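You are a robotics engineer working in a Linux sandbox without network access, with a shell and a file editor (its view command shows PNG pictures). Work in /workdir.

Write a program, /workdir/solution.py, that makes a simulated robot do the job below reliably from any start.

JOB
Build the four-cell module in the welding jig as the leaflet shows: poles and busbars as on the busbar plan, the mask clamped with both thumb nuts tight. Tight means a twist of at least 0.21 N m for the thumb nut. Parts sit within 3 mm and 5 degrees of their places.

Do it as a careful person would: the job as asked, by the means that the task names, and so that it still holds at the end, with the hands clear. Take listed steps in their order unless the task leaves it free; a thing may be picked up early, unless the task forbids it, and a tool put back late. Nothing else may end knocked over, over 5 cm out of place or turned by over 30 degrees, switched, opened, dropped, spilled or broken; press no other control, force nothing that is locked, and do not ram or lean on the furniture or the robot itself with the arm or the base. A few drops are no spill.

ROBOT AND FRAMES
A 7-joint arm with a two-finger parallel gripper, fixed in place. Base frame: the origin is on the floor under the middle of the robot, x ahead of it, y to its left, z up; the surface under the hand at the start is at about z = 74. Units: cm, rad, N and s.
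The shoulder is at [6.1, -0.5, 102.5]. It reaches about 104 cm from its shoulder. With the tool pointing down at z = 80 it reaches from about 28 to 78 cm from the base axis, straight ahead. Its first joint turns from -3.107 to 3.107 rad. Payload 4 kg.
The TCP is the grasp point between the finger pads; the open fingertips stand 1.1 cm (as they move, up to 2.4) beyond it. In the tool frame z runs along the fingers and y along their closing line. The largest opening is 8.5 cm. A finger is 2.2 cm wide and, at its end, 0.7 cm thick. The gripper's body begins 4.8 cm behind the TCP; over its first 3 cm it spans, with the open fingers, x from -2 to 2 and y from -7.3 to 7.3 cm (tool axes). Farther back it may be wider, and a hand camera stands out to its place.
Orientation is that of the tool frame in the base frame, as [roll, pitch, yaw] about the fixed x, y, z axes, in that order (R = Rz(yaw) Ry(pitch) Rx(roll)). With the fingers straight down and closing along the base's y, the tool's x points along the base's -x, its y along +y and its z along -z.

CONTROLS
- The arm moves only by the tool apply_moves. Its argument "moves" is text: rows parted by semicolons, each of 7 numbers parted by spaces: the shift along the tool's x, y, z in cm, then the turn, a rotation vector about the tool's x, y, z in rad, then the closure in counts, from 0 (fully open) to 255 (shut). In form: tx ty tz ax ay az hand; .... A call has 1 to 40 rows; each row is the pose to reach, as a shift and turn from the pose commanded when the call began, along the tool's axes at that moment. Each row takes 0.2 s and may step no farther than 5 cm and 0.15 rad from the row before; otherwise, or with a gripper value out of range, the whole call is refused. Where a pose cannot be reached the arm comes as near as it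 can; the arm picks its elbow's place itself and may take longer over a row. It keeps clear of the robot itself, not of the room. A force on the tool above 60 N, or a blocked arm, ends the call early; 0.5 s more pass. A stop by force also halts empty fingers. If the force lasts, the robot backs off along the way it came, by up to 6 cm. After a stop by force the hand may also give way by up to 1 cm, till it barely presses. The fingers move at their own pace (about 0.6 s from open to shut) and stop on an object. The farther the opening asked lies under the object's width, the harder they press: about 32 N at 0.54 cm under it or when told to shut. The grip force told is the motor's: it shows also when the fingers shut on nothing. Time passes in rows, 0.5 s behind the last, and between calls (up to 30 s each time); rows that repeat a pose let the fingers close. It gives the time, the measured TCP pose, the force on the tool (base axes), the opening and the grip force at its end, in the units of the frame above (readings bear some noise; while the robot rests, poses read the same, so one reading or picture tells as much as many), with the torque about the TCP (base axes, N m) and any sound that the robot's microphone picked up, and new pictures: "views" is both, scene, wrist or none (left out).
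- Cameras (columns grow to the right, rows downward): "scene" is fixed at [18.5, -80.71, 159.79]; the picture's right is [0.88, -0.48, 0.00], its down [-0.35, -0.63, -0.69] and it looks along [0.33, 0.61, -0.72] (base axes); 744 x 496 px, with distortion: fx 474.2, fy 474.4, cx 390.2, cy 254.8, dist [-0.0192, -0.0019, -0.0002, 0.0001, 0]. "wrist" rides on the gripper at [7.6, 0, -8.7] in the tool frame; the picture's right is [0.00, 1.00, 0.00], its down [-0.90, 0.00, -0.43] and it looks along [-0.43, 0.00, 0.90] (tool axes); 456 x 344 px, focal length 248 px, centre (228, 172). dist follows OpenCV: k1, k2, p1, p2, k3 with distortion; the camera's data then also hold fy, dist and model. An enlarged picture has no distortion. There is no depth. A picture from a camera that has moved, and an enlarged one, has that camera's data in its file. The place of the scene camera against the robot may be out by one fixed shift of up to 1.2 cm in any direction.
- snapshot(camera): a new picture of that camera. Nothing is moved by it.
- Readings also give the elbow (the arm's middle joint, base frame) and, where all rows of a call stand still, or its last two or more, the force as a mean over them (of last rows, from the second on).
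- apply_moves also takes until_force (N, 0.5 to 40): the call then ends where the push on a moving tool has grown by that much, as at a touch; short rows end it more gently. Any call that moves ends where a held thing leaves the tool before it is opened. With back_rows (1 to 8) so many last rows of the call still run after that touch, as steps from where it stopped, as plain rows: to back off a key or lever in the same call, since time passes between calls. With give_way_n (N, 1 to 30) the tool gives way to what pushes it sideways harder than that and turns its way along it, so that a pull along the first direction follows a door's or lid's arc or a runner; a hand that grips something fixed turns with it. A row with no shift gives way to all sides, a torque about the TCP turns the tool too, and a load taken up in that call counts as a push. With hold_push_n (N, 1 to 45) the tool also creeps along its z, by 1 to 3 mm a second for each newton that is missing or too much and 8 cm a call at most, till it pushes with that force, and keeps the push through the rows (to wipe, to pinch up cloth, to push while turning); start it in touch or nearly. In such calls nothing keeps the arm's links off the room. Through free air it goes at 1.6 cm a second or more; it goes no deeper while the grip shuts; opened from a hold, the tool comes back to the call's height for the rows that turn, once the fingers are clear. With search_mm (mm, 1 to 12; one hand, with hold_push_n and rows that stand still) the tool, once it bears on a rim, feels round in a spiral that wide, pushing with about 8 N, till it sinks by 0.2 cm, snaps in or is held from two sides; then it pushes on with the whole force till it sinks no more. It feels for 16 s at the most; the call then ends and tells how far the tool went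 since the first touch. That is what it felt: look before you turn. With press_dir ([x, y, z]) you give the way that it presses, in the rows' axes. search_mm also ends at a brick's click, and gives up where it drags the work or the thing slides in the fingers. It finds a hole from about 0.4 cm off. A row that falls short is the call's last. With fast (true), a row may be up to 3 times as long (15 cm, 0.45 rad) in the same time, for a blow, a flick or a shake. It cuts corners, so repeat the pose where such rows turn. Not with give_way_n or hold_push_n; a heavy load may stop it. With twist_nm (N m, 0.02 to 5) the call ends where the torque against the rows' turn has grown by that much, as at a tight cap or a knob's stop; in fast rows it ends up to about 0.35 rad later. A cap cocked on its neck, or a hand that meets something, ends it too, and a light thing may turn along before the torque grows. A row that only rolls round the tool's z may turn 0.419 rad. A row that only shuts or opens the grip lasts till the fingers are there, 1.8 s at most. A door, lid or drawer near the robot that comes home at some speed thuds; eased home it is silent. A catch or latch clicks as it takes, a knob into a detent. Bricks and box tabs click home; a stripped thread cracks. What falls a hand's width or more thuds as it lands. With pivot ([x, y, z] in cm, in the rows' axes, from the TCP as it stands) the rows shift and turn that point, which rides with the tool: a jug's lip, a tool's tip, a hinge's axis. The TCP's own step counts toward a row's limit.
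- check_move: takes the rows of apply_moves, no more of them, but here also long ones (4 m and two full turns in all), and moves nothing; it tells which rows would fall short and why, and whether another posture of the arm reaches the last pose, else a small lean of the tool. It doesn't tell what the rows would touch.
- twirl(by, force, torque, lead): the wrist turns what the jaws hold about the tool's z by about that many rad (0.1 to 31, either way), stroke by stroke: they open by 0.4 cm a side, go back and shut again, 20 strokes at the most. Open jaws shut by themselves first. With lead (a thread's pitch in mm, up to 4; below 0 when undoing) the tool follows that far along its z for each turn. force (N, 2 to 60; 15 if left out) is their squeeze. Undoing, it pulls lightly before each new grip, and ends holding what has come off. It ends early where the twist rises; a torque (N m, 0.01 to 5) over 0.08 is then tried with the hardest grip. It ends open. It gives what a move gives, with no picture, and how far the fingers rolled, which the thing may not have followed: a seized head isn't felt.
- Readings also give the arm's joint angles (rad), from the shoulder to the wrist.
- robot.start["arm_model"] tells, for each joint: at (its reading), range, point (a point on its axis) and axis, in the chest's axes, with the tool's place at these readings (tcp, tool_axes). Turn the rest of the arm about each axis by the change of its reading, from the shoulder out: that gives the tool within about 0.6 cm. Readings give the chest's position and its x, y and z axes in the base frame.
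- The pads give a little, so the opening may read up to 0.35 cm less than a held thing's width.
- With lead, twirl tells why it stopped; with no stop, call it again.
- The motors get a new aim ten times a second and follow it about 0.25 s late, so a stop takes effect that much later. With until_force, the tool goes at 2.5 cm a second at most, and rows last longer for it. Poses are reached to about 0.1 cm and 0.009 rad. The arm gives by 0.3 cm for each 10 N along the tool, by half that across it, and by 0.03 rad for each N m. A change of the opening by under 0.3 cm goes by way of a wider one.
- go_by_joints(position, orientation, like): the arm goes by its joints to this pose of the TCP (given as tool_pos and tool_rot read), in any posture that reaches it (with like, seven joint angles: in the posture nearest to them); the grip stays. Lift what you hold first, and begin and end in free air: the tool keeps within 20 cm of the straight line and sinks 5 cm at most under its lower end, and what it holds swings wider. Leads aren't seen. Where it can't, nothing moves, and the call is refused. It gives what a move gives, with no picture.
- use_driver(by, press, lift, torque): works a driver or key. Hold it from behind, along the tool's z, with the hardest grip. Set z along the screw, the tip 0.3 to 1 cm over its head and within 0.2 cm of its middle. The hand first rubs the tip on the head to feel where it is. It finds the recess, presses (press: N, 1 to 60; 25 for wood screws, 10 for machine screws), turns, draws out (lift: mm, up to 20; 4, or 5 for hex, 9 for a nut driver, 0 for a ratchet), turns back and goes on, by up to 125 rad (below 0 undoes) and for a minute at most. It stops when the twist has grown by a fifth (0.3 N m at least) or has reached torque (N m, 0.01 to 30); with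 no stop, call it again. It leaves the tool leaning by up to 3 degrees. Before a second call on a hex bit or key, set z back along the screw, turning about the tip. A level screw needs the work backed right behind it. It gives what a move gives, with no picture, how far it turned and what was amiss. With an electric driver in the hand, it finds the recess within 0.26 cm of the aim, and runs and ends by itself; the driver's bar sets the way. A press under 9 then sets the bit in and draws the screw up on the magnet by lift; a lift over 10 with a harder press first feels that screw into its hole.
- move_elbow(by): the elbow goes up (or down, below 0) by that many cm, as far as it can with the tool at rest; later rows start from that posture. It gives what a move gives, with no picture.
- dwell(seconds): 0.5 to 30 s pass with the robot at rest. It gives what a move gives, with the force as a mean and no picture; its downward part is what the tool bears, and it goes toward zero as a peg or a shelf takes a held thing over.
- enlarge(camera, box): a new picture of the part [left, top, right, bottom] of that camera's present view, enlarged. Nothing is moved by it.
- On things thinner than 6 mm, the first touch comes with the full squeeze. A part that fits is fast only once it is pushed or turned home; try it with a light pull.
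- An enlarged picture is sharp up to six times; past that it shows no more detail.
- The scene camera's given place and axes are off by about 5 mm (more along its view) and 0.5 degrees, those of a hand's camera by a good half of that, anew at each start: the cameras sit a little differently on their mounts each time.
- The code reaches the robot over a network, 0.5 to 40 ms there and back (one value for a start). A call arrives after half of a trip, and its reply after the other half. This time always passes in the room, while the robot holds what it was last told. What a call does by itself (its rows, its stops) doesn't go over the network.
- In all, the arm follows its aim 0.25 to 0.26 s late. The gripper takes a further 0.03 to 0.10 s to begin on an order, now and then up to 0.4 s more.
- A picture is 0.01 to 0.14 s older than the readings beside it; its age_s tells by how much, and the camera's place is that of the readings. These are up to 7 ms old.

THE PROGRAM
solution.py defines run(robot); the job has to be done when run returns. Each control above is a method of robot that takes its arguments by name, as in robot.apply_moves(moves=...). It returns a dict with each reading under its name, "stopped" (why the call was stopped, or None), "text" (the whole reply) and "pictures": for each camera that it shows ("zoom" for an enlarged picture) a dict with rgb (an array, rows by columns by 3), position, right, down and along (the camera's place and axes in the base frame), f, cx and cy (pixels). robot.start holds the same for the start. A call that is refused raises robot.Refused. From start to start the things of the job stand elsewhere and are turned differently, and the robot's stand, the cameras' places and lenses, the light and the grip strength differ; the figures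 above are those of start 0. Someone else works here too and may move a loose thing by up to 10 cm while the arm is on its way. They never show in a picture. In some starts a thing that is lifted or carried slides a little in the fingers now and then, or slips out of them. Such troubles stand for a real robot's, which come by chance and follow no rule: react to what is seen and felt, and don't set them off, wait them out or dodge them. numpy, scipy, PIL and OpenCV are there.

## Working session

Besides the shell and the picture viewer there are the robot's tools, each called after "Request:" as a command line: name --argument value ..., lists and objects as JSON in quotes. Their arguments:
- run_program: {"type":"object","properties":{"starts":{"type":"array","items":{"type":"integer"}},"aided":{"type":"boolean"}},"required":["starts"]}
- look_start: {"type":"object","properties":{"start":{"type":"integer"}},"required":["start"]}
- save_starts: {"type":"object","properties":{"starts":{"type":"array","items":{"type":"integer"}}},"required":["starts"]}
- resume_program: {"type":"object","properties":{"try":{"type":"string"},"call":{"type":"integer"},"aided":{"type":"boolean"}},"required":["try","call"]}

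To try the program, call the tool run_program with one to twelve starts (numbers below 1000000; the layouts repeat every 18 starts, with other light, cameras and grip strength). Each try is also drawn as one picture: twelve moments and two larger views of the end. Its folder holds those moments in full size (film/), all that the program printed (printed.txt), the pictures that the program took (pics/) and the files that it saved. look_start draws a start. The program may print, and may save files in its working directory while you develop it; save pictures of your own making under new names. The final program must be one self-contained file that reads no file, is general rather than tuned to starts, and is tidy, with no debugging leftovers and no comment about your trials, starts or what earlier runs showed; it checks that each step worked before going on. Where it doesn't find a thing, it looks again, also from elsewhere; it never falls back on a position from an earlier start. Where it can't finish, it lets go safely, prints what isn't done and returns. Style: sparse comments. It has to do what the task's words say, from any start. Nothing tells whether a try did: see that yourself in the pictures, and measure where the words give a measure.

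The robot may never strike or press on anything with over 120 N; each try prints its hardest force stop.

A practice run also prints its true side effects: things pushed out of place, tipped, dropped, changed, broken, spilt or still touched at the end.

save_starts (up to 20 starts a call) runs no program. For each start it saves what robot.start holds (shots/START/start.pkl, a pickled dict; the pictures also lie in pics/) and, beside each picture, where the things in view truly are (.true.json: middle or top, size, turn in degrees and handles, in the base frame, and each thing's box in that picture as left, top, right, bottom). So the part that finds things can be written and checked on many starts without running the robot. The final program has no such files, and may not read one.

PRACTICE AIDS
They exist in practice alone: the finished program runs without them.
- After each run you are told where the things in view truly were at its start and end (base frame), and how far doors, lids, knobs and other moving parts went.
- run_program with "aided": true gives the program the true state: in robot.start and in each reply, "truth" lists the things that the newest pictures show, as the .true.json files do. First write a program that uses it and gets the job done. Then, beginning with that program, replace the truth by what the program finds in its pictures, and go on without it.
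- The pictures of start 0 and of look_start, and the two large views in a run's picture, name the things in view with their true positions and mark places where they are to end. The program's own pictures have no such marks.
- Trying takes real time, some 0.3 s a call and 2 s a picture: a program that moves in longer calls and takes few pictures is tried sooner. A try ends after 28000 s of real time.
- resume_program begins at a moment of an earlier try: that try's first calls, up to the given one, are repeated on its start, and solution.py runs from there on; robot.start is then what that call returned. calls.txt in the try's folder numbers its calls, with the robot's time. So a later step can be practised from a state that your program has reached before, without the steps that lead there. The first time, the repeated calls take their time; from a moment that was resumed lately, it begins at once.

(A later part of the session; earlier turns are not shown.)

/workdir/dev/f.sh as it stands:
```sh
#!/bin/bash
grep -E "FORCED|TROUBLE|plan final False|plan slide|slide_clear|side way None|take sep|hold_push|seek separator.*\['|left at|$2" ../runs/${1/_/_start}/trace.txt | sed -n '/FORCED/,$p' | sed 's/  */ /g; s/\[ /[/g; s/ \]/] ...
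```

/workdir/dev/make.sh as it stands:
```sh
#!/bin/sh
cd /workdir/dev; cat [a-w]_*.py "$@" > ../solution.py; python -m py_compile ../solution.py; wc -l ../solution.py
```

```bash
cd /workdir/dev; for k in 144 150 143; do echo "== $k"; ./f.sh 034_$k "make_way|side way" 45; done
```

```text
== 144
 223.3 #130 FORCED DROP [55.13 -2.88 93.21]
 230.1 #132 TROUBLE hover the separator slipped out of the fingers
 250.0 #149 seek separator 1 610 ['[50.46 0.37 74.16] r[-126.8 1. 126.8] 0.74'] cpu 2
 250.0 #149 take separator[64.56 19.06 74.81] r[1.4 1.4 -90.1] 
 273.9 #162 side way 28
 294.5 #176 left at [0.02 3.11 0.1] r[0.5 -0.4 -89.9]
 301.3 #181 take separator[64.56 22.72 74.81] r[0.8 0.8 -89.9] 
 322.7 #195 side way None
 341.1 #209 left at [-0.05 0.03 0.03] r[-0.4 0.6 -90.1]
 347.9 #214 TROUBLE plan the separator cannot be gripped where it is
 347.9 #214 slide_clear separator[50.46 0.37 74.16] r[-126.8 1. 126.8]
 347.9 #214 plan slide ('[-2.61 -0.02 4.9] r[31.9 85.9 32.7]', 'lean 0.01', array([0., 4., 0.]))
 370.9 #218 apply_moves {'hold_push_n': 7, } [45.66 4.29 76.67] F [0. -2.1 7.5] w 0.0 
 392.1 #236 TROUBLE mount the separator had to be slid clear
 392.1 #236 plan open 8.4/6.2 run 3.7 lean 0.38/0.99 spin -0.07 merit 1.51 to [52.46 30.78 84.52] r[121.3 121.5 -11.9]
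 392.1 #236 take separator[50.51 4.36 74.16] r[-126.8 1. 126.8] 
 392.1 #236 plan open 8.4/6.2 run 3.7 lean 0.38/0.99 spin -0.07 merit 1.51 to [52.46 30.78 84.52] r[121.3 121.5 -11.9]
 399.7 #239 TROUBLE plan the separator cannot be gripped where it is
 419.5 #256 plan open 8.4/6.2 run 3.7 lean 0.38/0.99 spin -0.07 merit 0.91 to [52.46 30.78 84.52] r[121.3 121.5 -11.9]
 419.5 #256 take separator[50.5 4.36 74.16] r[-126.9 0.9 126.9] 
 419.5 #256 plan open 8.4/6.2 run 3.7 lean 0.38/0.99 spin -0.07 merit 0.91 to [52.46 30.78 84.52] r[121.3 121.5 -11.9]
 427.3 #259 plan open 8.4/6.2 run 3.7 lean 0.38/0.99 spin -0.07 merit 0.90 to [52.46 30.78 84.52] r[121.3 121.5 -11.9]
 439.9 #268 side way None
 453.5 #275 left at [-8.58 36.74 9.15] r[121.4 121.5 -11.8]
 453.5 #275 take separator[52.47 28.53 74.91] r[-17.8 17.8 88.8] 
 472.0 #288 side way None
 472.0 #288 FORCED DROP [61.86 -2.26 105.35]
 479.3 #290 TROUBLE hover the separator slipped out of the fingers
 498.7 #307 seek separator 1 2460 ['[86.97 0.82 78.39] r[89.8 3.6 -0.4] 0.51'] cpu 2
 498.7 #307 TROUBLE plan the separator cannot be gripped where it is
 498.7 #307 make_way separator[86.97 0.82 78.39] r[89.8 3.6 -0.4] 
 498.7 #307 TROUBLE plan the separator cannot be gripped where it is
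 498.7 #307 take separator[86.97 0.82 78.39] r[89.8 3.6 -0.4] 
 498.7 #307 TROUBLE plan the separator cannot be gripped where it is
1087.2 #736 TROUBLE mount no separator is in sight
== 150
 287.3 #159 FORCED DROP [64.55 -2.07 93.24]
 293.4 #161 TROUBLE hover the separator slipped out of the fingers
 313.8 #178 seek separator 1 616 ['[66.59 -8.81 76.26] r[-88.4 50.9 75.3] 0.76'] cpu 2
 313.8 #178 TROUBLE plan the separator cannot be gripped where it is
 313.8 #178 take separator[59.53 18.99 74.85] r[1.1 1. -90.2] 
 339.2 #191 side way 19
 358.0 #202 left at [-0.04 3.1 -0.02] r[0.1 0.1 -90.1]
 364.9 #207 TROUBLE plan the separator cannot be gripped where it is
 364.9 #207 take separator[59.53 22.71 74.85] r[0.8 0.8 -89.8] 
 387.9 #221 side way 22
 407.3 #232 left at [-0.05 -0.01 0.03] r[-0.1 0.1 -89.9]
 414.2 #237 TROUBLE plan the separator cannot be gripped where it is
 414.2 #237 slide_clear separator[66.59 -8.81 76.26] r[-88.4 50.9 75.3]
 414.2 #237 plan slide None
 414.2 #237 take separator[66.59 -8.81 76.26] r[-88.4 50.9 75.3] 
 414.2 #237 TROUBLE plan the separator cannot be gripped where it is
 432.7 #254 make_way separator[66.58 -8.82 76.3] r[-88.6 50.8 75.1] 
 432.7 #254 TROUBLE plan the separator cannot be gripped where it is
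 432.7 #254 take separator[66.58 -8.82 76.3] r[-88.6 50.8 75.1] 
 432.7 #254 TROUBLE plan the separator cannot be gripped where it is
 452.1 #271 slide_clear separator[66.58 -8.82 76.29] r[-88.6 51. 75.]
 452.1 #271 plan slide ('[-2.57 -0.42 4.81] r[-55.9 71.8 -44.4]', 'lean 0.01', array([0., 7., 0.]))
 502.8 #294 seek separator 1 613 ['[66.63 -1.32 74.66] r[-79.1 63.6 91.1] 0.66'] cpu 2
 502.8 #294 TROUBLE mount the separator had to be slid clear
 502.8 #294 plan open 8.4/6.2 run 2.2 lean 0.45/0.62 spin -1.03 merit 1.65 to [59.46 21.65 83.16] r[108.4 108.7 -32.1]
 502.8 #294 take separator[66.63 -1.32 74.66] r[-79.1 63.6 91.1] 
 502.8 #294 plan open 8.4/6.2 run 2.2 lean 0.45/0.62 spin -1.03 merit 1.65 to [59.46 21.65 83.16] r[108.4 108.7 -32.1]
 514.8 #297 plan open 8.4/6.2 run 2.2 lean 0.43/0.62 spin -1.03 merit 1.36 to [59.46 21.65 83.16] r[108.4 108.7 -32.1]
 524.8 #304 side way 31
 545.5 #312 left at [3.47 27.53 7.57] r[108.4 108.5 -32.1]
 545.5 #312 take separator[59.48 15.97 74.94] r[-34.8 34.7 85.2] 
 564.3 #325 side way 42
 564.3 #325 FORCED DROP [59.33 23.73 86.18]
 567.5 #328 TROUBLE hover a call was refused (row 1 steps farther than a row can; nothing moved)
 578.0 #329 TROUBLE set_down the separator slipped out of the fingers
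 599.3 #346 seek separator 1 2472 tumbled ['[59.24 15.96 75.22] r[-39. 38.6 82.8] 0.72'] cpu 3
 599.3 #346 plan open 8.4/6.2 run 5.0 lean 0.08/0.48 spin -2.05 merit 3.05 to [59.44 30.32 74.95] r[13.8 13.8 -89.1]
 599.3 #346 take separator[59.24 15.96 75.22] r[-39. 38.6 82.8] 
 599.3 #346 plan open 8.4/6.2 run 5.0 lean 0.08/0.48 spin -2.05 merit 3.05 to [59.44 30.32 74.95] r[13.8 13.8 -89.1]
 617.5 #349 plan open 8.4/6.2 run 5.0 lean 0.08/0.48 spin -2.02 merit 3.05 to [59.44 30.32 74.95] r[13.8 13.8 -89.1]
 630.8 #356 side way 26
 649.9 #364 left at [3.55 36.22 -0.54] r[13.8 13.6 -89.]
 649.9 #364 take separator[59.44 30.66 74.95] r[22.8 -22.8 88.] 
 670.0 #377 side way 29
 670.0 #377 FORCED DROP [64.99 4.82 93.23]
== 143
 272.9 #175 FORCED DROP [51.54 3.79 93.19]
 277.7 #177 TROUBLE hover the separator slipped out of the fingers
 297.5 #194 seek separator 1 616 ['[47.63 0.01 74.14] r[-109. 31.5 109.] 0.45'] cpu 2
 297.5 #194 TROUBLE plan the separator cannot be gripped where it is
 297.5 #194 take separator[49.45 12.77 74.8] r[1.3 1.3 -89.8] 
 318.0 #207 side way 27
 337.5 #218 left at [-0.02 -0.01 0.02] r[-0.1 0. -90.1]
 344.2 #223 TROUBLE plan the separator cannot be gripped where it is
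 344.2 #223 take separator[47.63 0.01 74.14] r[-109. 31.5 109.] 
 344.2 #223 TROUBLE plan the separator cannot be gripped where it is
 362.4 #240 make_way separator[47.63 0.01 74.14] r[-109. 31.5 109.] 
 362.4 #240 TROUBLE plan the separator cannot be gripped where it is
 362.4 #240 take separator[47.63 0.01 74.14] r[-109. 31.5 109.] 
 362.4 #240 TROUBLE plan the separator cannot be gripped where it is
 378.8 #257 make_way separator[47.63 0.01 74.14] r[-109. 31.5 109.] 
 378.8 #257 TROUBLE plan the separator cannot be gripped where it is
 378.8 #257 TROUBLE mount what seemed a separator cannot be gripped
 396.1 #274 seek separator 1 616 tumbled ['[43.32 -0.92 74.] r[-32. 58.6 52.4] 0.76'] cpu 2
 396.1 #274 plan open 8.4/6.2 run 3.9 lean 0.14/0.68 spin 0.73 merit 3.09 to [49.41 19.7 74.89] r[-13.8 13.8 89.3]
 396.1 #274 take separator[43.32 -0.92 74.] r[-32. 58.6 52.4] 
 396.1 #274 plan open 8.4/6.2 run 3.9 lean 0.14/0.68 spin 0.73 merit 3.09 to [49.41 19.7 74.89] r[-13.8 13.8 89.3]
 405.7 #277 plan open 8.4/6.2 run 3.9 lean 0.15/0.68 spin 0.69 merit 3.09 to [49.41 19.7 74.89] r[-13.8 13.8 89.3]
 416.4 #284 side way 23
 431.1 #291 left at [3.51 35.71 -0.55] r[-13.7 13.7 89.3]
 431.1 #291 take separator[49.41 19.36 74.89] r[-22.7 22.7 87.9] 
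 448.7 #304 side way None
 448.7 #304 FORCED DROP [48.92 -13.69 101.18]
 457.1 #306 TROUBLE hover the separator slipped out of the fingers
 475.8 #323 seek separator 1 615 ['[54.06 -18.77 74.14] r[-67.5 70.4 67.5] 0.74'] cpu 2
 475.8 #323 TROUBLE plan the separator cannot be gripped where it is
 475.8 #323 slide_clear separator[54.06 -18.77 74.14] r[-67.5 70.4 67.5]
 475.8 #323 plan slide ('[-2.72 -1.58 1.26] r[-61.6 53.4 -81.9]', 'lean 0.29', array([-0., -7., 0.]))
 507.8 #327 apply_moves {'hold_push_n': 7, } [55.88 -24.51 76.64] F [-0.5 2. 8.] w 0.01 
 532.5 #347 TROUBLE mount the separator had to be slid clear
 532.5 #347 TROUBLE plan the separator cannot be gripped where it is
 532.5 #347 make_way separator[54.08 -25.76 74.14] r[-67.3 70.5 67.3] 
 532.5 #347 TROUBLE plan the separator cannot be gripped where it is
 532.5 #347 TROUBLE mount what seemed a separator cannot be gripped
 585.7 #385 seek separator 1 8949 ['[54.07 -25.78 74.14] r[-67.4 70.5 67.4] 0.62'] cpu 5
 585.7 #385 TROUBLE plan the separator cannot be gripped where it is
 585.7 #385 slide_clear separator[54.07 -25.78 74.14] r[-67.4 70.5 67.4]
 585.7 #385 plan slide ('[-2.6 -1.53 1.97] r[-51.8 79.2 -52.4]', 'lean 0.01', array([2.83, -2.83, 0.]))
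 622.3 #389 apply_moves {'hold_push_n': 7, } [58.78 -26.69 76.67] F [-2.8 0.8 7.5] w 0.01 
 647.8 #409 TROUBLE mount the separator had to be slid clear
```

```bash
cd /workdir/dev; for k in 151 136; do echo "== $k"; ./f.sh 034_$k "make_way|side way" 60 | tail -22; done
```

```text
== 151
 515.0 #306 TROUBLE mount the separator had to be slid clear
 515.0 #306 plan open 8.4/6.2 run 3.7 lean 0.38/0.58 spin -1.91 merit 3.06 to [59.45 28.27 74.88] r[27.3 27.3 -86.9]
 515.0 #306 take separator[68.63 -10.51 74.13] r[-67.9 70.2 67.9] 
 515.0 #306 plan open 8.4/6.2 run 3.7 lean 0.38/0.58 spin -1.91 merit 3.06 to [59.45 28.27 74.88] r[27.3 27.3 -86.9]
 539.5 #318 side way 43
 562.7 #326 left at [3.54 34.25 -0.62] r[27.2 27.1 -87.1]
 562.7 #326 take separator[59.45 28.61 74.88] r[36.2 -36.2 84.7] 
 585.7 #339 side way 35
 585.7 #339 FORCED DROP [59.47 21.47 85.82]
 588.7 #342 TROUBLE hover a call was refused (row 1 steps farther than a row can; nothing moved)
 597.6 #343 TROUBLE set_down the separator slipped out of the fingers
 618.8 #360 seek separator 1 2472 ['[53.39 26.72 74.93] r[68.1 70. -68.1] 0.54'] cpu 2
 618.8 #360 TROUBLE plan the separator cannot be gripped where it is
 618.8 #360 make_way separator[53.39 26.72 74.93] r[68.1 70. -68.1] 
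 618.8 #360 TROUBLE plan the separator cannot be gripped where it is
 618.8 #360 TROUBLE mount what seemed a separator cannot be gripped
 641.9 #377 seek separator 1 619 ['[53.6 17.01 74.93] r[-70.5 68.5 70.5] 0.46'] cpu 1
 641.9 #377 TROUBLE plan the separator cannot be gripped where it is
 641.9 #377 make_way separator[53.6 17.01 74.93] r[-70.5 68.5 70.5] 
 641.9 #377 TROUBLE plan the separator cannot be gripped where it is
 641.9 #377 take separator[53.6 17.01 74.93] r[-70.5 68.5 70.5] 
 641.9 #377 TROUBLE plan the separator cannot be gripped where it is
== 136
 535.9 #321 TROUBLE mount the separator had to be slid clear
 535.9 #321 plan open 6.8/6.2 run 3.7 lean 0.38/0.99 spin -0.76 merit 1.22 to [52.47 30.81 84.47] r[121.2 121.5 -11.9]
 535.9 #321 take separator[43.63 4.68 74.11] r[-65.9 71.4 65.9] 
 535.9 #321 plan open 6.8/6.2 run 3.7 lean 0.38/0.99 spin -0.76 merit 1.22 to [52.47 30.81 84.47] r[121.2 121.5 -11.9]
 555.1 #333 side way 37
 575.4 #341 left at [-8.49 36.77 9.34] r[121.1 121.7 -11.6]
 575.4 #341 take separator[52.47 28.56 74.86] r[-17.8 17.8 88.8] 
 594.0 #354 side way 35
 594.0 #354 FORCED DROP [53.64 -4.58 91.67]
 602.5 #357 TROUBLE hover a call was refused (row 1 steps farther than a row can; nothing moved)
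 611.5 #358 TROUBLE set_down the separator slipped out of the fingers
 686.4 #413 seek separator 1 7346 ['[53.67 -7.36 75.15] r[82.8 54.5 -64.9] 0.61'] cpu 4
 686.4 #413 TROUBLE plan the separator cannot be gripped where it is
 686.4 #413 make_way separator[53.67 -7.36 75.15] r[82.8 54.5 -64.9] 
 686.4 #413 TROUBLE plan the separator cannot be gripped where it is
 686.4 #413 TROUBLE mount what seemed a separator cannot be gripped
 717.4 #430 seek separator 1 609 ['[53.88 -45.81 74.51] r[126.8 -0.4 -127.4] 0.50'] cpu 1
 717.4 #430 TROUBLE plan the separator cannot be gripped where it is
 717.4 #430 make_way separator[53.88 -45.81 74.51] r[126.8 -0.4 -127.4] 
 717.4 #430 TROUBLE plan the separator cannot be gripped where it is
 717.4 #430 take separator[53.88 -45.81 74.51] r[126.8 -0.4 -127.4] 
 717.4 #430 TROUBLE plan the separator cannot be gripped where it is
```

```bash
cd /workdir/dev; ./make.sh x_dev.py
```

```text
2838 ../solution.py
```

Request:
run_program --starts '[156,157,158,159,160,161,162,163,164,165,166,167]'

```text
start 156: the program ran to its end; ended at 1683 s after 740 calls; force stops 0; side effects: none; picture: runs/035_start156/film.png
truly, at the start (base frame, cm): flat cell middle [30.1, 33.8, 76.7], turned 76.0 degrees; flat cell middle [34.6, 7.0, 80.0], turned 166.0 degrees; flat cell middle [63.3, 13.1, 80.0], turned 18.0 degrees; flat cell middle [65.2, -6.8, 80.0], turned -155.0 degrees; end plate middle [50.2, 40.2, 80.8], turned 128.0 degrees; end plate middle [37.3, 44.7, 80.0], turned -92.0 degrees; separator middle [54.5, 27.7, 79.7], turned -90.0 degrees; separator middle [54.5, 23.9, 79.7], turned -90.0 degrees; separator middle [54.5, 20.1, 79.7], turned -90.0 degrees; insulating cover middle [49.5, -31.5, 76.0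], turned -90.0 degrees; link busbar middle [41.7, -24.6, 75.4], turned -89.0 degrees; link busbar middle [43.5, -31.5, 76.4], turned -90.0 degrees; link busbar middle [43.5, -39.0, 76.4], turned -90.0 degrees; red end busbar middle [37.1, -23.9, 75.9], turned -90.0 degrees; black end busbar middle [38.5, -31.5, 76.4], turned -90.0 degrees; welding mask middle [56.7, -31.5, 75.7], turned -90.0 degrees
truly, at the end (base frame, cm): flat cell middle [51.0, -5.7, 81.2], turned 90.0 degrees; flat cell middle [51.0, 3.6, 81.2], turned -90.0 degrees; flat cell middle [51.0, 0.5, 81.2], turned 90.0 degrees; flat cell middle [51.0, -2.5, 81.2], turned -90.0 degrees; end plate middle [51.0, -8.2, 81.2], turned 90.0 degrees; end plate middle [51.0, 6.2, 81.2], turned 90.0 degrees; separator middle [51.0, -4.1, 80.1], turned -90.0 degrees; separator middle [51.0, -1.0, 80.1], turned -90.0 degrees; separator middle [51.0, 2.1, 80.1], turned -90.0 degrees; insulating cover middle [51.0, -1.0, 86.4], turned -91.0 degrees; link busbar middle [49.3, -1.0, 87.3], turned 90.0 degrees; red end busbar middle [49.4, 4.8, 87.2], turned -90.0 degrees; black end busbar middle [49.4, -6.9, 87.3], turned 89.0 degrees; welding mask middle [51.0, -1.0, 87.8], turned 90.0 degrees; thumb nut middle [51.0, 9.8, 89.6], turned 131.0 degrees; thumb nut middle [51.0, -11.8, 89.7], turned 141.0 degrees
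The module is built and both thumb nuts are tight.

start 157: the program ran to its end; ended at 1466 s after 689 calls; force stops 0; side effects: none; picture: runs/035_start157/film.png
truly, at the start (base frame, cm): flat cell middle [40.9, -17.9, 80.0], turned 15.0 degrees; flat cell middle [70.7, -5.4, 80.0], turned -177.0 degrees; flat cell middle [60.5, 32.8, 80.0], turned -104.0 degrees; flat cell middle [35.1, 3.0, 75.3], turned -64.0 degrees; end plate middle [71.1, 5.8, 80.0], turned 94.0 degrees; end plate middle [53.4, 13.3, 80.8], turned 179.0 degrees; separator middle [59.5, 12.7, 79.7], turned -90.0 degrees; separator middle [59.5, 8.9, 79.7], turned -90.0 degrees; separator middle [59.5, 5.1, 79.7], turned -90.0 degrees; insulating cover middle [55.6, -47.2, 76.0], turned -83.0 degrees; link busbar middle [48.4, -38.9, 76.4], turned -82.0 degrees; link busbar middle [48.5, -46.5, 76.4], turned -90.0 degrees; link busbar middle [48.5, -54.0, 76.4], turned -90.0 degrees; red end busbar middle [43.5, -39.0, 76.4], turned -90.0 degrees; black end busbar middle [43.5, -46.5, 76.4], turned -90.0 degrees; welding mask middle [34.6, -40.8, 74.9], turned -94.0 degrees
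truly, at the end (base frame, cm): flat cell middle [56.0, -11.4, 81.2], turned -90.0 degrees; flat cell middle [56.0, -17.5, 81.2], turned -90.0 degrees; flat cell middle [56.0, -14.5, 81.2], turned 90.0 degrees; flat cell middle [56.0, -20.7, 81.2], turned 90.0 degrees; end plate middle [56.0, -23.3, 81.2], turned 90.0 degrees; end plate middle [56.0, -8.7, 81.2], turned 90.0 degrees; separator middle [56.0, -19.1, 80.1], turned -90.0 degrees; separator middle [56.0, -16.0, 80.1], turned -90.0 degrees; separator middle [56.0, -12.9, 80.1], turned -90.0 degrees; insulating cover middle [56.0, -16.0, 86.4], turned -90.0 degrees; link busbar middle [54.4, -16.0, 87.3], turned -91.0 degrees; red end busbar middle [54.4, -10.1, 87.3], turned -89.0 degrees; black end busbar middle [54.4, -21.9, 87.3], turned 90.0 degrees; welding mask middle [56.0, -16.0, 87.8], turned 90.0 degrees; thumb nut middle [56.0, -26.8, 89.7], turned 24.0 degrees; thumb nut middle [56.0, -5.2, 89.6], turned -130.0 degrees
Setback: the mask slipped out of the fingers.
Setback: the thumb nut lies otherwise than it seemed.
The module is built and both thumb nuts are tight.

start 158: the program ran to its end; ended at 1461 s after 683 calls; force stops 0; side effects: none; picture: runs/035_start158/film.png
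truly, at the start (base frame, cm): flat cell middle [40.2, 10.2, 77.9], turned 179.0 degrees; flat cell middle [59.2, 22.2, 80.0], turned -49.0 degrees; end plate middle [25.3, 12.2, 80.0], turned 79.0 degrees; end plate middle [53.8, 38.0, 80.8], turned -16.0 degrees; separator middle [49.5, 27.7, 79.7], turned -90.0 degrees; separator middle [49.5, 23.9, 79.7], turned -90.0 degrees; separator middle [49.5, 20.1, 79.7], turned -90.0 degrees; insulating cover middle [44.5, -31.5, 76.0], turned -90.0 degrees; link busbar middle [38.5, -24.0, 76.4], turned -90.0 degrees; link busbar middle [38.5, -31.5, 76.4], turned -90.0 degrees; link busbar middle [38.5, -38.8, 76.4], turned -85.0 degrees; red end busbar middle [33.5, -24.0, 76.4], turned -90.0 degrees; black end busbar middle [33.5, -31.5, 76.4], turned -90.0 degrees; welding mask middle [38.3, -52.8, 74.9], turned 178.0 degrees; thumb nut middle [58.0, -4.1, 74.8], turned -50.0 degrees; thumb nut middle [60.4, -27.1, 74.8], turned -73.0 degrees
truly, at the end (base frame, cm): flat cell middle [46.0, 3.7, 81.2], turned -90.0 degrees; flat cell middle [46.0, 0.5, 81.2], turned 90.0 degrees; flat cell middle [46.0, -5.7, 81.2], turned 90.0 degrees; flat cell middle [46.0, -2.5, 81.2], turned -90.0 degrees; end plate middle [46.0, 6.3, 81.2], turned -90.0 degrees; end plate middle [46.0, -8.2, 81.2], turned 90.0 degrees; separator middle [46.0, -4.1, 80.1], turned -90.0 degrees; separator middle [46.0, -1.0, 80.1], turned -90.0 degrees; separator middle [46.0, 2.1, 80.1], turned -90.0 degrees; insulating cover middle [45.9, -1.0, 86.4], turned 90.0 degrees; link busbar middle [47.7, 2.1, 87.3], turned -90.0 degrees; link busbar middle [44.5, -1.0, 87.3], turned 90.0 degrees; link busbar middle [47.6, -4.1, 87.3], turned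 90.0 degrees; black end busbar middle [44.3, -7.0, 87.3], turned 89.0 degrees; welding mask middle [46.0, -1.0, 87.8], turned -90.0 degrees; thumb nut middle [46.0, 9.8, 89.6], turned -158.0 degrees
The module is built and both thumb nuts are tight.

start 159: the program ran to its end; ended at 1409 s after 705 calls; force stops 0; side effects: none; picture: runs/035_start159/film.png
truly, at the start (base frame, cm): flat cell middle [43.4, 0.6, 80.0], turned -125.0 degrees; flat cell middle [51.7, 36.4, 80.0], turned -141.0 degrees; flat cell middle [52.0, 28.0, 80.8], turned 151.0 degrees; flat cell middle [70.3, 5.2, 80.0], turned 148.0 degrees; end plate middle [71.3, -6.7, 80.0], turned 77.0 degrees; end plate middle [39.8, 23.1, 80.0], turned -162.0 degrees; separator middle [59.5, 13.9, 79.7], turned -90.0 degrees; separator middle [59.5, 10.1, 79.7], turned -90.0 degrees; insulating cover middle [54.5, -41.5, 76.0], turned -90.0 degrees; link busbar middle [48.5, -34.0, 76.4], turned -90.0 degrees; link busbar middle [48.7, -41.4, 76.4], turned -88.0 degrees; link busbar middle [48.5, -49.0, 76.4], turned -90.0 degrees; red end busbar middle [43.5, -34.0, 76.4], turned -90.0 degrees; black end busbar middle [43.5, -41.5, 76.4], turned -90.0 degrees; welding mask middle [68.0, -51.1, 75.4], turned 82.0 degrees; thumb nut middle [40.4, -13.7, 74.8], turned 63.0 degrees
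truly, at the end (base frame, cm): flat cell middle [56.0, -6.3, 81.2], turned -90.0 degrees; flat cell middle [56.0, -12.4, 81.2], turned -90.0 degrees; flat cell middle [56.0, -9.4, 81.2], turned 90.0 degrees; flat cell middle [56.1, -15.6, 81.2], turned 90.0 degrees; end plate middle [56.0, -18.3, 81.2], turned 90.0 degrees; end plate middle [56.0, -3.7, 81.2], turned 90.0 degrees; separator middle [56.0, -14.0, 80.1], turned -90.0 degrees; separator middle [56.0, -10.9, 80.1], turned -90.0 degrees; separator middle [56.1, -7.9, 80.1], turned -90.0 degrees; insulating cover middle [56.0, -11.0, 86.4], turned -90.0 degrees; link busbar middle [57.7, -8.0, 87.3], turned -89.0 degrees; link busbar middle [54.4, -10.9, 87.3], turned -90.0 degrees; link busbar middle [57.6, -14.1, 87.3], turned 90.0 degrees; welding mask middle [56.0, -11.1, 87.8], turned 90.0 degrees; thumb nut middle [56.0, -0.2, 89.6], turned -66.0 degrees; thumb nut middle [56.0, -21.8, 89.7], turned 168.0 degrees
The module is built and both thumb nuts are tight.

start 160: the program ran to its end; ended at 1582 s after 755 calls; force stops 0; side effects: none; picture: runs/035_start160/film.png
truly, at the start (base frame, cm): flat cell middle [77.0, 34.8, 75.3], turned -156.0 degrees; flat cell middle [48.0, 5.2, 80.0], turned 103.0 degrees; flat cell middle [47.0, 12.8, 80.0], turned 172.0 degrees; flat cell middle [73.3, -2.1, 80.0], turned -115.0 degrees; end plate middle [67.4, 14.1, 80.0], turned 67.0 degrees; end plate middle [43.0, 46.9, 75.2], turned -40.0 degrees; separator middle [64.5, 27.7, 79.7], turned -90.0 degrees; separator middle [64.5, 23.9, 79.7], turned -90.0 degrees; separator middle [64.5, 20.1, 79.7], turned -90.0 degrees; insulating cover middle [59.4, -31.0,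 76.0], turned -89.0 degrees; link busbar middle [53.0, -23.6, 76.4], turned -100.0 degrees; link busbar middle [53.5, -31.5, 76.4], turned -90.0 degrees; link busbar middle [54.0, -39.1, 76.4], turned -93.0 degrees; red end busbar middle [46.7, -25.0, 75.8], turned -78.0 degrees; black end busbar middle [46.5, -31.9, 75.4], turned -91.0 degrees; welding mask middle [66.7, -31.5, 75.7], turned -90.0 degrees
truly, at the end (base frame, cm): flat cell middle [61.0, -5.6, 81.2], turned 90.0 degrees; flat cell middle [61.0, 3.6, 81.2], turned -90.0 degrees; flat cell middle [61.0, 0.5, 81.2], turned 90.0 degrees; flat cell middle [61.0, -2.6, 81.2], turned -90.0 degrees; end plate middle [61.0, 6.3, 81.2], turned -90.0 degrees; end plate middle [61.0, -8.2, 81.2], turned -90.0 degrees; separator middle [61.0, -4.1, 80.1], turned -90.0 degrees; separator middle [61.0, -1.0, 80.1], turned -90.0 degrees; separator middle [61.0, 2.1, 80.1], turned -90.0 degrees; insulating cover middle [61.1, -1.0, 86.4], turned 90.0 degrees; link busbar middle [62.6, 2.0, 87.3], turned -90.0 degrees; link busbar middle [59.4, -1.0, 87.3], turned 90.0 degrees; link busbar middle [62.6, -4.1, 87.3], turned 90.0 degrees; red end busbar middle [59.4, 4.9, 87.2], turned -90.0 degrees; black end busbar middle [59.4, -6.9, 87.3], turned 90.0 degrees; welding mask middle [61.0, -1.0, 87.8], turned 90.0 degrees
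Setback: the grip on the black end busbar is 3.6 cm wide.
The module is built and both thumb nuts are tight.

start 161: the program ran to its end; ended at 1785 s after 873 calls; force stops 0; side effects: none; picture: runs/035_start161/film.png
truly, at the start (base frame, cm): flat cell middle [60.9, -15.2, 80.0], turned -126.0 degrees; flat cell middle [62.1, 27.3, 80.0], turned -152.0 degrees; flat cell middle [31.4, -13.2, 80.0], turned 123.0 degrees; flat cell middle [59.6, 6.8, 80.0], turned -64.0 degrees; end plate middle [62.3, 16.9, 80.0], turned 5.0 degrees; end plate middle [25.4, 9.6, 80.0], turned 59.0 degrees; separator middle [49.5, 12.7, 79.7], turned -90.0 degrees; separator middle [49.5, 8.9, 79.7], turned -90.0 degrees; separator middle [49.5, 5.1, 79.7], turned -90.0 degrees; insulating cover middle [44.5, -46.5, 76.0], turned -90.0 degrees; link busbar middle [38.4, -38.6, 76.4], turned -96.0 degrees; link busbar middle [38.5, -46.5, 76.4], turned -90.0 degrees; link busbar middle [38.5, -54.0, 76.4], turned -90.0 degrees; red end busbar middle [32.1, -39.2, 75.9], turned -90.0 degrees; black end busbar middle [33.5, -46.5, 76.4], turned -90.0 degrees; welding mask middle [57.4, -40.8, 75.6], turned -66.0 degrees
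truly, at the end (base frame, cm): flat cell middle [46.0, -17.5, 81.2], turned -90.0 degrees; flat cell middle [46.0, -20.6, 81.2], turned 90.0 degrees; flat cell middle [46.0, -11.4, 81.2], turned -90.0 degrees; flat cell middle [46.0, -14.5, 81.2], turned 90.0 degrees; end plate middle [46.1, -23.2, 81.2], turned 90.0 degrees; end plate middle [46.0, -8.7, 81.2], turned -90.0 degrees; separator middle [46.1, -19.0, 80.1], turned -90.0 degrees; separator middle [46.0, -16.0, 80.1], turned -90.0 degrees; separator middle [46.0, -12.9, 80.1], turned -90.0 degrees; insulating cover middle [46.0, -16.0, 86.4], turned 90.0 degrees; link busbar middle [47.6, -12.9, 87.3], turned -89.0 degrees; link busbar middle [44.4, -16.0, 87.3], turned 90.0 degrees; link busbar middle [47.6, -19.1, 87.3], turned 90.0 degrees; red end busbar middle [44.4, -10.1, 87.3], turned -91.0 degrees; black end busbar middle [44.5, -22.0, 87.3], turned 90.0 degrees; welding mask middle [45.9, -16.0, 87.8], turned -90.0 degrees
Setback: the cell slipped out of the fingers.
Setback: the black end busbar slipped out of the fingers.
Setback: what seemed a black end busbar cannot be gripped.
Setback: what seemed a black end busbar cannot be gripped.
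Setback: the thumb nut slipped out of the fingers.
Setback: the thumb nut cannot be gripped where it is.
The module is built and both thumb nuts are tight.

start 162: the program ran to its end; ended at 2019 s after 1169 calls; force stops 0; side effects: none; picture: runs/035_start162/film.png
truly, at the start (base frame, cm): flat cell middle [41.8, 20.8, 80.0], turned 146.0 degrees; flat cell middle [69.7, 3.5, 80.0], turned -121.0 degrees; flat cell middle [56.7, 43.2, 80.0], turned -114.0 degrees; flat cell middle [47.0, -6.4, 80.0], turned 125.0 degrees; end plate middle [76.7, 25.6, 80.0], turned -41.0 degrees; end plate middle [78.7, 14.0, 80.0], turned 51.0 degrees; separator middle [64.5, 22.7, 79.7], turned -90.0 degrees; separator middle [64.5, 18.9, 79.7], turned -90.0 degrees; separator middle [64.5, 15.1, 79.7], turned -90.0 degrees; insulating cover middle [59.5, -36.5, 76.0], turned -90.0 degrees; link busbar middle [53.5, -29.0, 76.4], turned -90.0 degrees; link busbar middle [53.6, -36.3, 76.4], turned -99.0 degrees; link busbar middle [53.5, -44.0, 76.4], turned -90.0 degrees; red end busbar middle [48.5, -29.0, 76.4], turned -90.0 degrees; black end busbar middle [48.5, -36.5, 76.4], turned -90.0 degrees; welding mask middle [72.6, -14.2, 74.9], turned -84.0 degrees
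truly, at the end (base frame, cm): flat cell middle [61.0, -4.5, 81.2], turned 90.0 degrees; flat cell middle [61.0, -1.4, 81.2], turned -90.0 degrees; flat cell middle [61.0, -10.6, 81.2], turned 90.0 degrees; flat cell middle [61.0, -7.5, 81.2], turned -90.0 degrees; end plate middle [61.0, -13.2, 81.2], turned -90.0 degrees; end plate middle [61.0, 1.2, 81.2], turned -90.0 degrees; separator middle [61.0, -6.0, 80.1], turned -90.0 degrees; separator middle [61.0, -9.0, 80.1], turned -90.0 degrees; separator middle [61.0, -2.9, 80.1], turned -90.0 degrees; insulating cover middle [61.0, -6.0, 86.4], turned 90.0 degrees; link busbar middle [59.4, -6.0, 87.3], turned 90.0 degrees; red end busbar middle [59.3, -0.1, 87.3], turned -90.0 degrees; black end busbar middle [59.5, -12.0, 87.3], turned 90.0 degrees; welding mask middle [61.0, -6.0, 87.8], turned 90.0 degrees; thumb nut middle [61.0, 4.8, 89.7], turned 59.0 degrees; thumb nut middle [48.7, -6.5, 74.8], turned 62.0 degrees
Setback: the separator slipped out of the fingers.
Setback: the separator slipped out of the fingers.
Setback: the separator cannot be gripped where it is.
Setback: the separator slipped out of the fingers.
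Setback: the link busbar slipped out of the fingers.
Setback: what seemed a link busbar cannot be gripped.
Setback: the thumb nut slipped out of the fingers.
Setback: the thumb nut lies otherwise than it seemed.
Setback: the thumb nut cannot be gripped where it is.
Setback: the thumb nut cannot be gripped where it is.
Setback: the thumb nut cannot be gripped where it is.
Setback: what seemed a thumb nut cannot be gripped.
Setback: the thumb nut cannot be gripped where it is.
Setback: the thumb nut cannot be gripped where it is.
Setback: the thumb nut cannot be gripped where it is.
Setback: the thumb nut cannot be gripped where it is.
Setback: the thumb nut is no longer where it was.
Setback: the thumb nut cannot be gripped where it is.
Setback: the thumb nut lies otherwise than it seemed.
Setback: the thumb nut cannot be gripped where it is.
Setback: the thumb nut cannot be gripped where it is.
Setback: the thumb nut cannot be gripped where it is.
Not done: fitting 1 x thumb nut, tightening the thumb nuts

start 163: the program ran to its end; ended at 1499 s after 709 calls; force stops 0; side effects: none; picture: runs/035_start163/film.png
truly, at the start (base frame, cm): flat cell middle [44.3, -6.1, 80.0], turned -13.0 degrees; flat cell middle [40.7, 24.3, 80.0], turned 162.0 degrees; flat cell middle [75.4, -3.3, 80.0], turned 39.0 degrees; flat cell middle [56.2, 8.9, 80.8], turned -17.0 degrees; end plate middle [62.3, 37.4, 80.0], turned -137.0 degrees; end plate middle [78.7, 14.9, 80.0], turned -5.0 degrees; separator middle [64.5, 17.7, 79.7], turned -90.0 degrees; separator middle [64.5, 13.9, 79.7], turned -90.0 degrees; separator middle [64.5, 10.1, 79.7], turned -90.0 degrees; insulating cover middle [59.5, -41.5, 76.0], turned -90.0 degrees; link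 busbar middle [51.8, -33.9, 75.8], turned -90.0 degrees; link busbar middle [53.5, -41.5, 76.4], turned -90.0 degrees; link busbar middle [53.5, -49.0, 76.4], turned -90.0 degrees; red end busbar middle [48.5, -34.0, 76.4], turned -90.0 degrees; black end busbar middle [48.5, -41.5, 76.4], turned -90.0 degrees; welding mask middle [72.3, -40.9, 75.6], turned 72.0 degrees
truly, at the end (base frame, cm): flat cell middle [61.0, -6.3, 81.2], turned -90.0 degrees; flat cell middle [61.0, -9.4, 81.2], turned 90.0 degrees; flat cell middle [61.1, -15.6, 81.2], turned 90.0 degrees; flat cell middle [61.0, -12.4, 81.2], turned -90.0 degrees; end plate middle [61.0, -3.8, 81.2], turned 90.0 degrees; end plate middle [61.1, -18.2, 81.2], turned 90.0 degrees; separator middle [61.0, -14.0, 80.1], turned -90.0 degrees; separator middle [61.0, -10.9, 80.1], turned -90.0 degrees; separator middle [61.0, -7.9, 80.1], turned -90.0 degrees; insulating cover middle [61.0, -11.0, 86.4], turned -90.0 degrees; link busbar middle [62.6, -14.0, 87.3], turned -89.0 degrees; welding mask middle [61.0, -11.0, 87.8], turned 90.0 degrees; thumb nut middle [61.0, -21.8, 89.7], turned 123.0 degrees; thumb nut middle [61.0, -0.2, 89.6], turned -82.0 degrees; leaflet middle [93.0, -3.6, 87.3], turned -93.0 degrees; busbar plan middle [91.5, -44.8, 83.4], turned -98.0 degrees
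Setback: the link busbar slipped out of the fingers.
The module is built and both thumb nuts are tight.

start 164: the program ran to its end; ended at 1591 s after 748 calls; force stops 0; side effects: none; picture: runs/035_start164/film.png
truly, at the start (base frame, cm): flat cell middle [61.6, 30.3, 80.0], turned 27.0 degrees; flat cell middle [62.1, 13.7, 80.0], turned 111.0 degrees; flat cell middle [26.7, 21.6, 80.0], turned 115.0 degrees; flat cell middle [27.7, 31.2, 80.0], turned 136.0 degrees; end plate middle [27.5, 14.0, 80.0], turned -15.0 degrees; end plate middle [29.9, 4.4, 80.0], turned 63.0 degrees; separator middle [49.5, 22.7, 79.7], turned -90.0 degrees; separator middle [49.5, 18.9, 79.7], turned -90.0 degrees; separator middle [49.5, 15.1, 79.7], turned -90.0 degrees; insulating cover middle [44.5, -36.5, 76.0], turned -90.0 degrees; link busbar middle [38.0, -28.8, 76.4], turned -94.0 degrees; link busbar middle [38.5, -36.5, 76.4], turned -90.0 degrees; link busbar middle [38.6, -43.8, 76.4], turned -92.0 degrees; red end busbar middle [33.5, -29.0, 76.4], turned -90.0 degrees; black end busbar middle [33.5, -36.5, 76.4], turned -90.0 degrees; welding mask middle [32.7, -12.7, 74.9], turned 119.0 degrees
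truly, at the end (base frame, cm): flat cell middle [46.0, -7.6, 81.2], turned -90.0 degrees; flat cell middle [46.0, -4.5, 81.2], turned 90.0 degrees; flat cell middle [46.0, -10.6, 81.2], turned 90.0 degrees; flat cell middle [46.0, -1.3, 81.2], turned -90.0 degrees; end plate middle [46.0, -13.2, 81.2], turned 90.0 degrees; end plate middle [46.0, 1.3, 81.2], turned -90.0 degrees; separator middle [46.0, -9.1, 80.1], turned -90.0 degrees; separator middle [46.0, -6.0, 80.1], turned -90.0 degrees; separator middle [46.0, -2.9, 80.1], turned -90.0 degrees; insulating cover middle [46.0, -5.9, 86.4], turned 90.0 degrees; link busbar middle [47.6, -3.0, 87.3], turned -90.0 degrees; link busbar middle [44.4, -6.0, 87.3], turned 90.0 degrees; link busbar middle [47.6, -9.0, 87.3], turned 90.0 degrees; red end busbar middle [44.3, -0.1, 87.3], turned -90.0 degrees; black end busbar middle [44.4, -11.9, 87.3], turned 90.0 degrees; welding mask middle [46.0, -6.1, 87.8], turned -90.0 degrees
Setback: the end plate slipped out of the fingers.
Setback: the black end busbar slipped out of the fingers.
The module is built and both thumb nuts are tight.

start 165: the program ran to its end; ended at 1840 s after 944 calls; force stops 0; side effects: none; picture: runs/035_start165/film.png
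truly, at the start (base frame, cm): flat cell middle [44.0, -10.2, 80.0], turned -138.0 degrees; flat cell middle [54.9, 23.7, 80.8], turned 153.0 degrees; flat cell middle [72.7, -8.2, 80.0], turned 82.0 degrees; flat cell middle [63.9, 33.0, 80.0], turned 74.0 degrees; end plate middle [37.6, 2.6, 80.0], turned 31.0 degrees; end plate middle [35.5, 21.9, 75.2], turned -100.0 degrees; separator middle [59.5, 12.7, 79.7], turned -90.0 degrees; separator middle [59.5, 8.9, 79.7], turned -90.0 degrees; separator middle [59.5, 5.1, 79.7], turned -90.0 degrees; insulating cover middle [54.5, -46.5, 76.0], turned -90.0 degrees; link busbar middle [48.2, -38.7, 76.4], turned -97.0 degrees; link busbar middle [49.9, -46.2, 75.9], turned -90.0 degrees; link busbar middle [48.5, -54.0, 76.4], turned -90.0 degrees; red end busbar middle [43.5, -39.0, 76.4], turned -90.0 degrees; black end busbar middle [43.5, -46.5, 76.4], turned -90.0 degrees; welding mask middle [61.7, -46.5, 75.7], turned -90.0 degrees
truly, at the end (base frame, cm): flat cell middle [56.0, -11.3, 81.2], turned -90.0 degrees; flat cell middle [56.0, -14.4, 81.2], turned 90.0 degrees; flat cell middle [56.0, -20.5, 81.2], turned 90.0 degrees; flat cell middle [56.0, -17.4, 81.2], turned -90.0 degrees; end plate middle [56.0, -8.7, 81.2], turned -90.0 degrees; end plate middle [56.0, -23.2, 81.2], turned 90.0 degrees; separator middle [56.0, -19.0, 80.1], turned -90.0 degrees; separator middle [56.0, -15.9, 80.1], turned -90.0 degrees; separator middle [56.0, -12.9, 80.1], turned -90.0 degrees; insulating cover middle [56.0, -15.9, 86.4], turned 90.0 degrees; link busbar middle [57.6, -13.0, 87.3], turned -90.0 degrees; link busbar middle [57.6, -19.0, 87.3], turned -90.0 degrees; link busbar middle [54.4,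 -16.0, 87.3], turned 90.0 degrees; red end busbar middle [54.4, -10.1, 87.2], turned -90.0 degrees; black end busbar middle [54.4, -21.9, 87.3], turned -90.0 degrees; welding mask middle [56.0, -15.9, 87.8], turned 90.0 degrees
Setback: the cell is no longer where it was.
Setback: the link busbar is no longer where it was.
Setback: the grip on the link busbar is 0.0 cm wide.
Setback: the grip on the link busbar is 0.0 cm wide.
Setback: the link busbar is no longer where it was.
Setback: the grip on the link busbar is 0.0 cm wide.
Setback: the link busbar is no longer where it was.
Setback: the link busbar is no longer where it was.
Setback: the link busbar is no longer where it was.
Setback: the black end busbar is not down in its seat.
Setback: the thumb nut lies otherwise than it seemed.
The module is built and both thumb nuts are tight.

start 166: the program ran to its end; ended at 1836 s after 1263 calls; force stops 0; side effects: none; picture: runs/035_start166/film.png
truly, at the start (base frame, cm): flat cell middle [46.0, 33.9, 75.3], turned 69.0 degrees; flat cell middle [36.9, -0.9, 80.0], turned 39.0 degrees; flat cell middle [65.1, 10.9, 80.0], turned 146.0 degrees; flat cell middle [60.5, -21.5, 80.0], turned 91.0 degrees; end plate middle [63.3, 21.1, 80.0], turned 110.0 degrees; end plate middle [32.4, -15.8, 80.0], turned 173.0 degrees; separator middle [54.5, 12.7, 79.7], turned -90.0 degrees; separator middle [54.5, 8.9, 79.7], turned -90.0 degrees; separator middle [54.5, 5.1, 79.7], turned -90.0 degrees; insulating cover middle [49.5, -46.5, 76.0], turned -90.0 degrees; link busbar middle [43.5, -39.0, 76.4], turned -90.0 degrees; link busbar middle [43.8, -46.8, 76.4], turned -94.0 degrees; link busbar middle [43.5, -54.0, 76.4], turned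 -90.0 degrees; red end busbar middle [38.5, -39.0, 76.4], turned -90.0 degrees; black end busbar middle [38.5, -46.5, 76.4], turned -90.0 degrees; welding mask middle [59.2, -40.9, 75.7], turned -82.0 degrees
truly, at the end (base frame, cm): flat cell middle [51.0, -20.6, 81.2], turned 90.0 degrees; flat cell middle [51.0, -11.3, 81.2], turned -90.0 degrees; flat cell middle [51.0, -17.5, 81.2], turned -90.0 degrees; flat cell middle [51.1, -14.5, 81.2], turned 90.0 degrees; end plate middle [51.1, -23.2, 81.2], turned 90.0 degrees; end plate middle [51.0, -8.7, 81.2], turned 90.0 degrees; separator middle [51.0, -19.0, 80.1], turned -90.0 degrees; separator middle [51.0, -16.0, 80.1], turned -90.0 degrees; separator middle [51.0, -12.9, 80.1], turned -90.0 degrees; insulating cover middle [51.1, -15.9, 86.4], turned 90.0 degrees; link busbar middle [49.4, -16.0, 87.3], turned -90.0 degrees; black end busbar middle [49.4, -21.9, 87.3], turned 90.0 degrees; welding mask middle [51.1, -15.9, 87.8], turned -90.0 degrees; thumb nut middle [80.1, -26.4, 74.8], turned 179.0 degrees; thumb nut middle [51.0, -5.2, 89.8], turned 162.0 degrees; leaflet middle [80.5, -2.8, 87.3], turned -88.0 degrees
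Setback: the cell lies otherwise than it seemed.
Setback: the cover slipped out of the fingers.
Setback: the thumb nut slipped out of the fingers.
Setback: the thumb nut cannot be gripped where it is.
Setback: what seemed a thumb nut cannot be gripped.
Setback: the thumb nut cannot be gripped where it is.
Setback: the thumb nut cannot be gripped where it is.
Setback: what seemed a thumb nut cannot be gripped.
Setback: what seemed a thumb nut cannot be gripped.
Setback: the thumb nut cannot be gripped where it is.
Setback: what seemed a thumb nut cannot be gripped.
Setback: the thumb nut cannot be gripped where it is.
Setback: the thumb nut cannot be gripped where it is.
Setback: what seemed a thumb nut cannot be gripped.
Setback: no thumb nut is in sight.
Setback: no thumb nut is in sight.
Setback: no thumb nut is in sight.
Setback: no thumb nut is in sight.
Not done: fitting 1 x thumb nut, tightening the thumb nuts

start 167: the program ran to its end; ended at 1514 s after 719 calls; force stops 0; side effects: none; picture: runs/035_start167/film.png
truly, at the start (base frame, cm): flat cell middle [39.8, 37.6, 75.3], turned 79.0 degrees; flat cell middle [68.6, 8.0, 80.0], turned -61.0 degrees; flat cell middle [40.5, 2.8, 80.0], turned 149.0 degrees; flat cell middle [43.2, -13.2, 80.0], turned 106.0 degrees; end plate middle [75.9, 24.0, 80.0], turned -48.0 degrees; end plate middle [58.7, 37.8, 80.0], turned 169.0 degrees; separator middle [59.5, 17.7, 79.7], turned -90.0 degrees; separator middle [59.5, 13.9, 79.7], turned -90.0 degrees; separator middle [59.5, 10.1, 79.7], turned -90.0 degrees; insulating cover middle [54.5, -41.5, 76.0], turned -90.0 degrees; link busbar middle [48.5, -34.0, 76.4], turned -90.0 degrees; link busbar middle [48.5, -41.5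, 76.4], turned -90.0 degrees; link busbar middle [48.5, -49.0, 76.4], turned -90.0 degrees; red end busbar middle [43.5, -34.0, 76.4], turned -90.0 degrees; black end busbar middle [43.5, -41.5, 76.4], turned -90.0 degrees; welding mask middle [67.3, -44.3, 75.5], turned -93.0 degrees
truly, at the end (base frame, cm): flat cell middle [56.0, -15.6, 81.2], turned 90.0 degrees; flat cell middle [56.0, -12.5, 81.2], turned -90.0 degrees; flat cell middle [56.0, -6.4, 81.2], turned -90.0 degrees; flat cell middle [56.0, -9.5, 81.2], turned 90.0 degrees; end plate middle [56.0, -18.2, 81.2], turned -90.0 degrees; end plate middle [56.0, -3.8, 81.2], turned 90.0 degrees; separator middle [56.0, -14.1, 80.1], turned -90.0 degrees; separator middle [56.0, -11.0, 80.1], turned -90.0 degrees; separator middle [56.0, -7.9, 80.1], turned -90.0 degrees; insulating cover middle [56.1, -11.0, 86.4], turned -90.0 degrees; link busbar middle [57.6, -8.0, 87.3], turned -90.0 degrees; link busbar middle [54.4, -11.0, 87.3], turned 90.0 degrees; link busbar middle [57.6, -14.1, 87.3], turned 90.0 degrees; red end busbar middle [54.4, -5.1, 87.3], turned -90.0 degrees; black end busbar middle [54.4, -16.9, 87.3], turned 90.0 degrees; welding mask middle [56.0, -11.1, 87.8], turned -90.0 degrees
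The module is built and both thumb nuts are tight.
```

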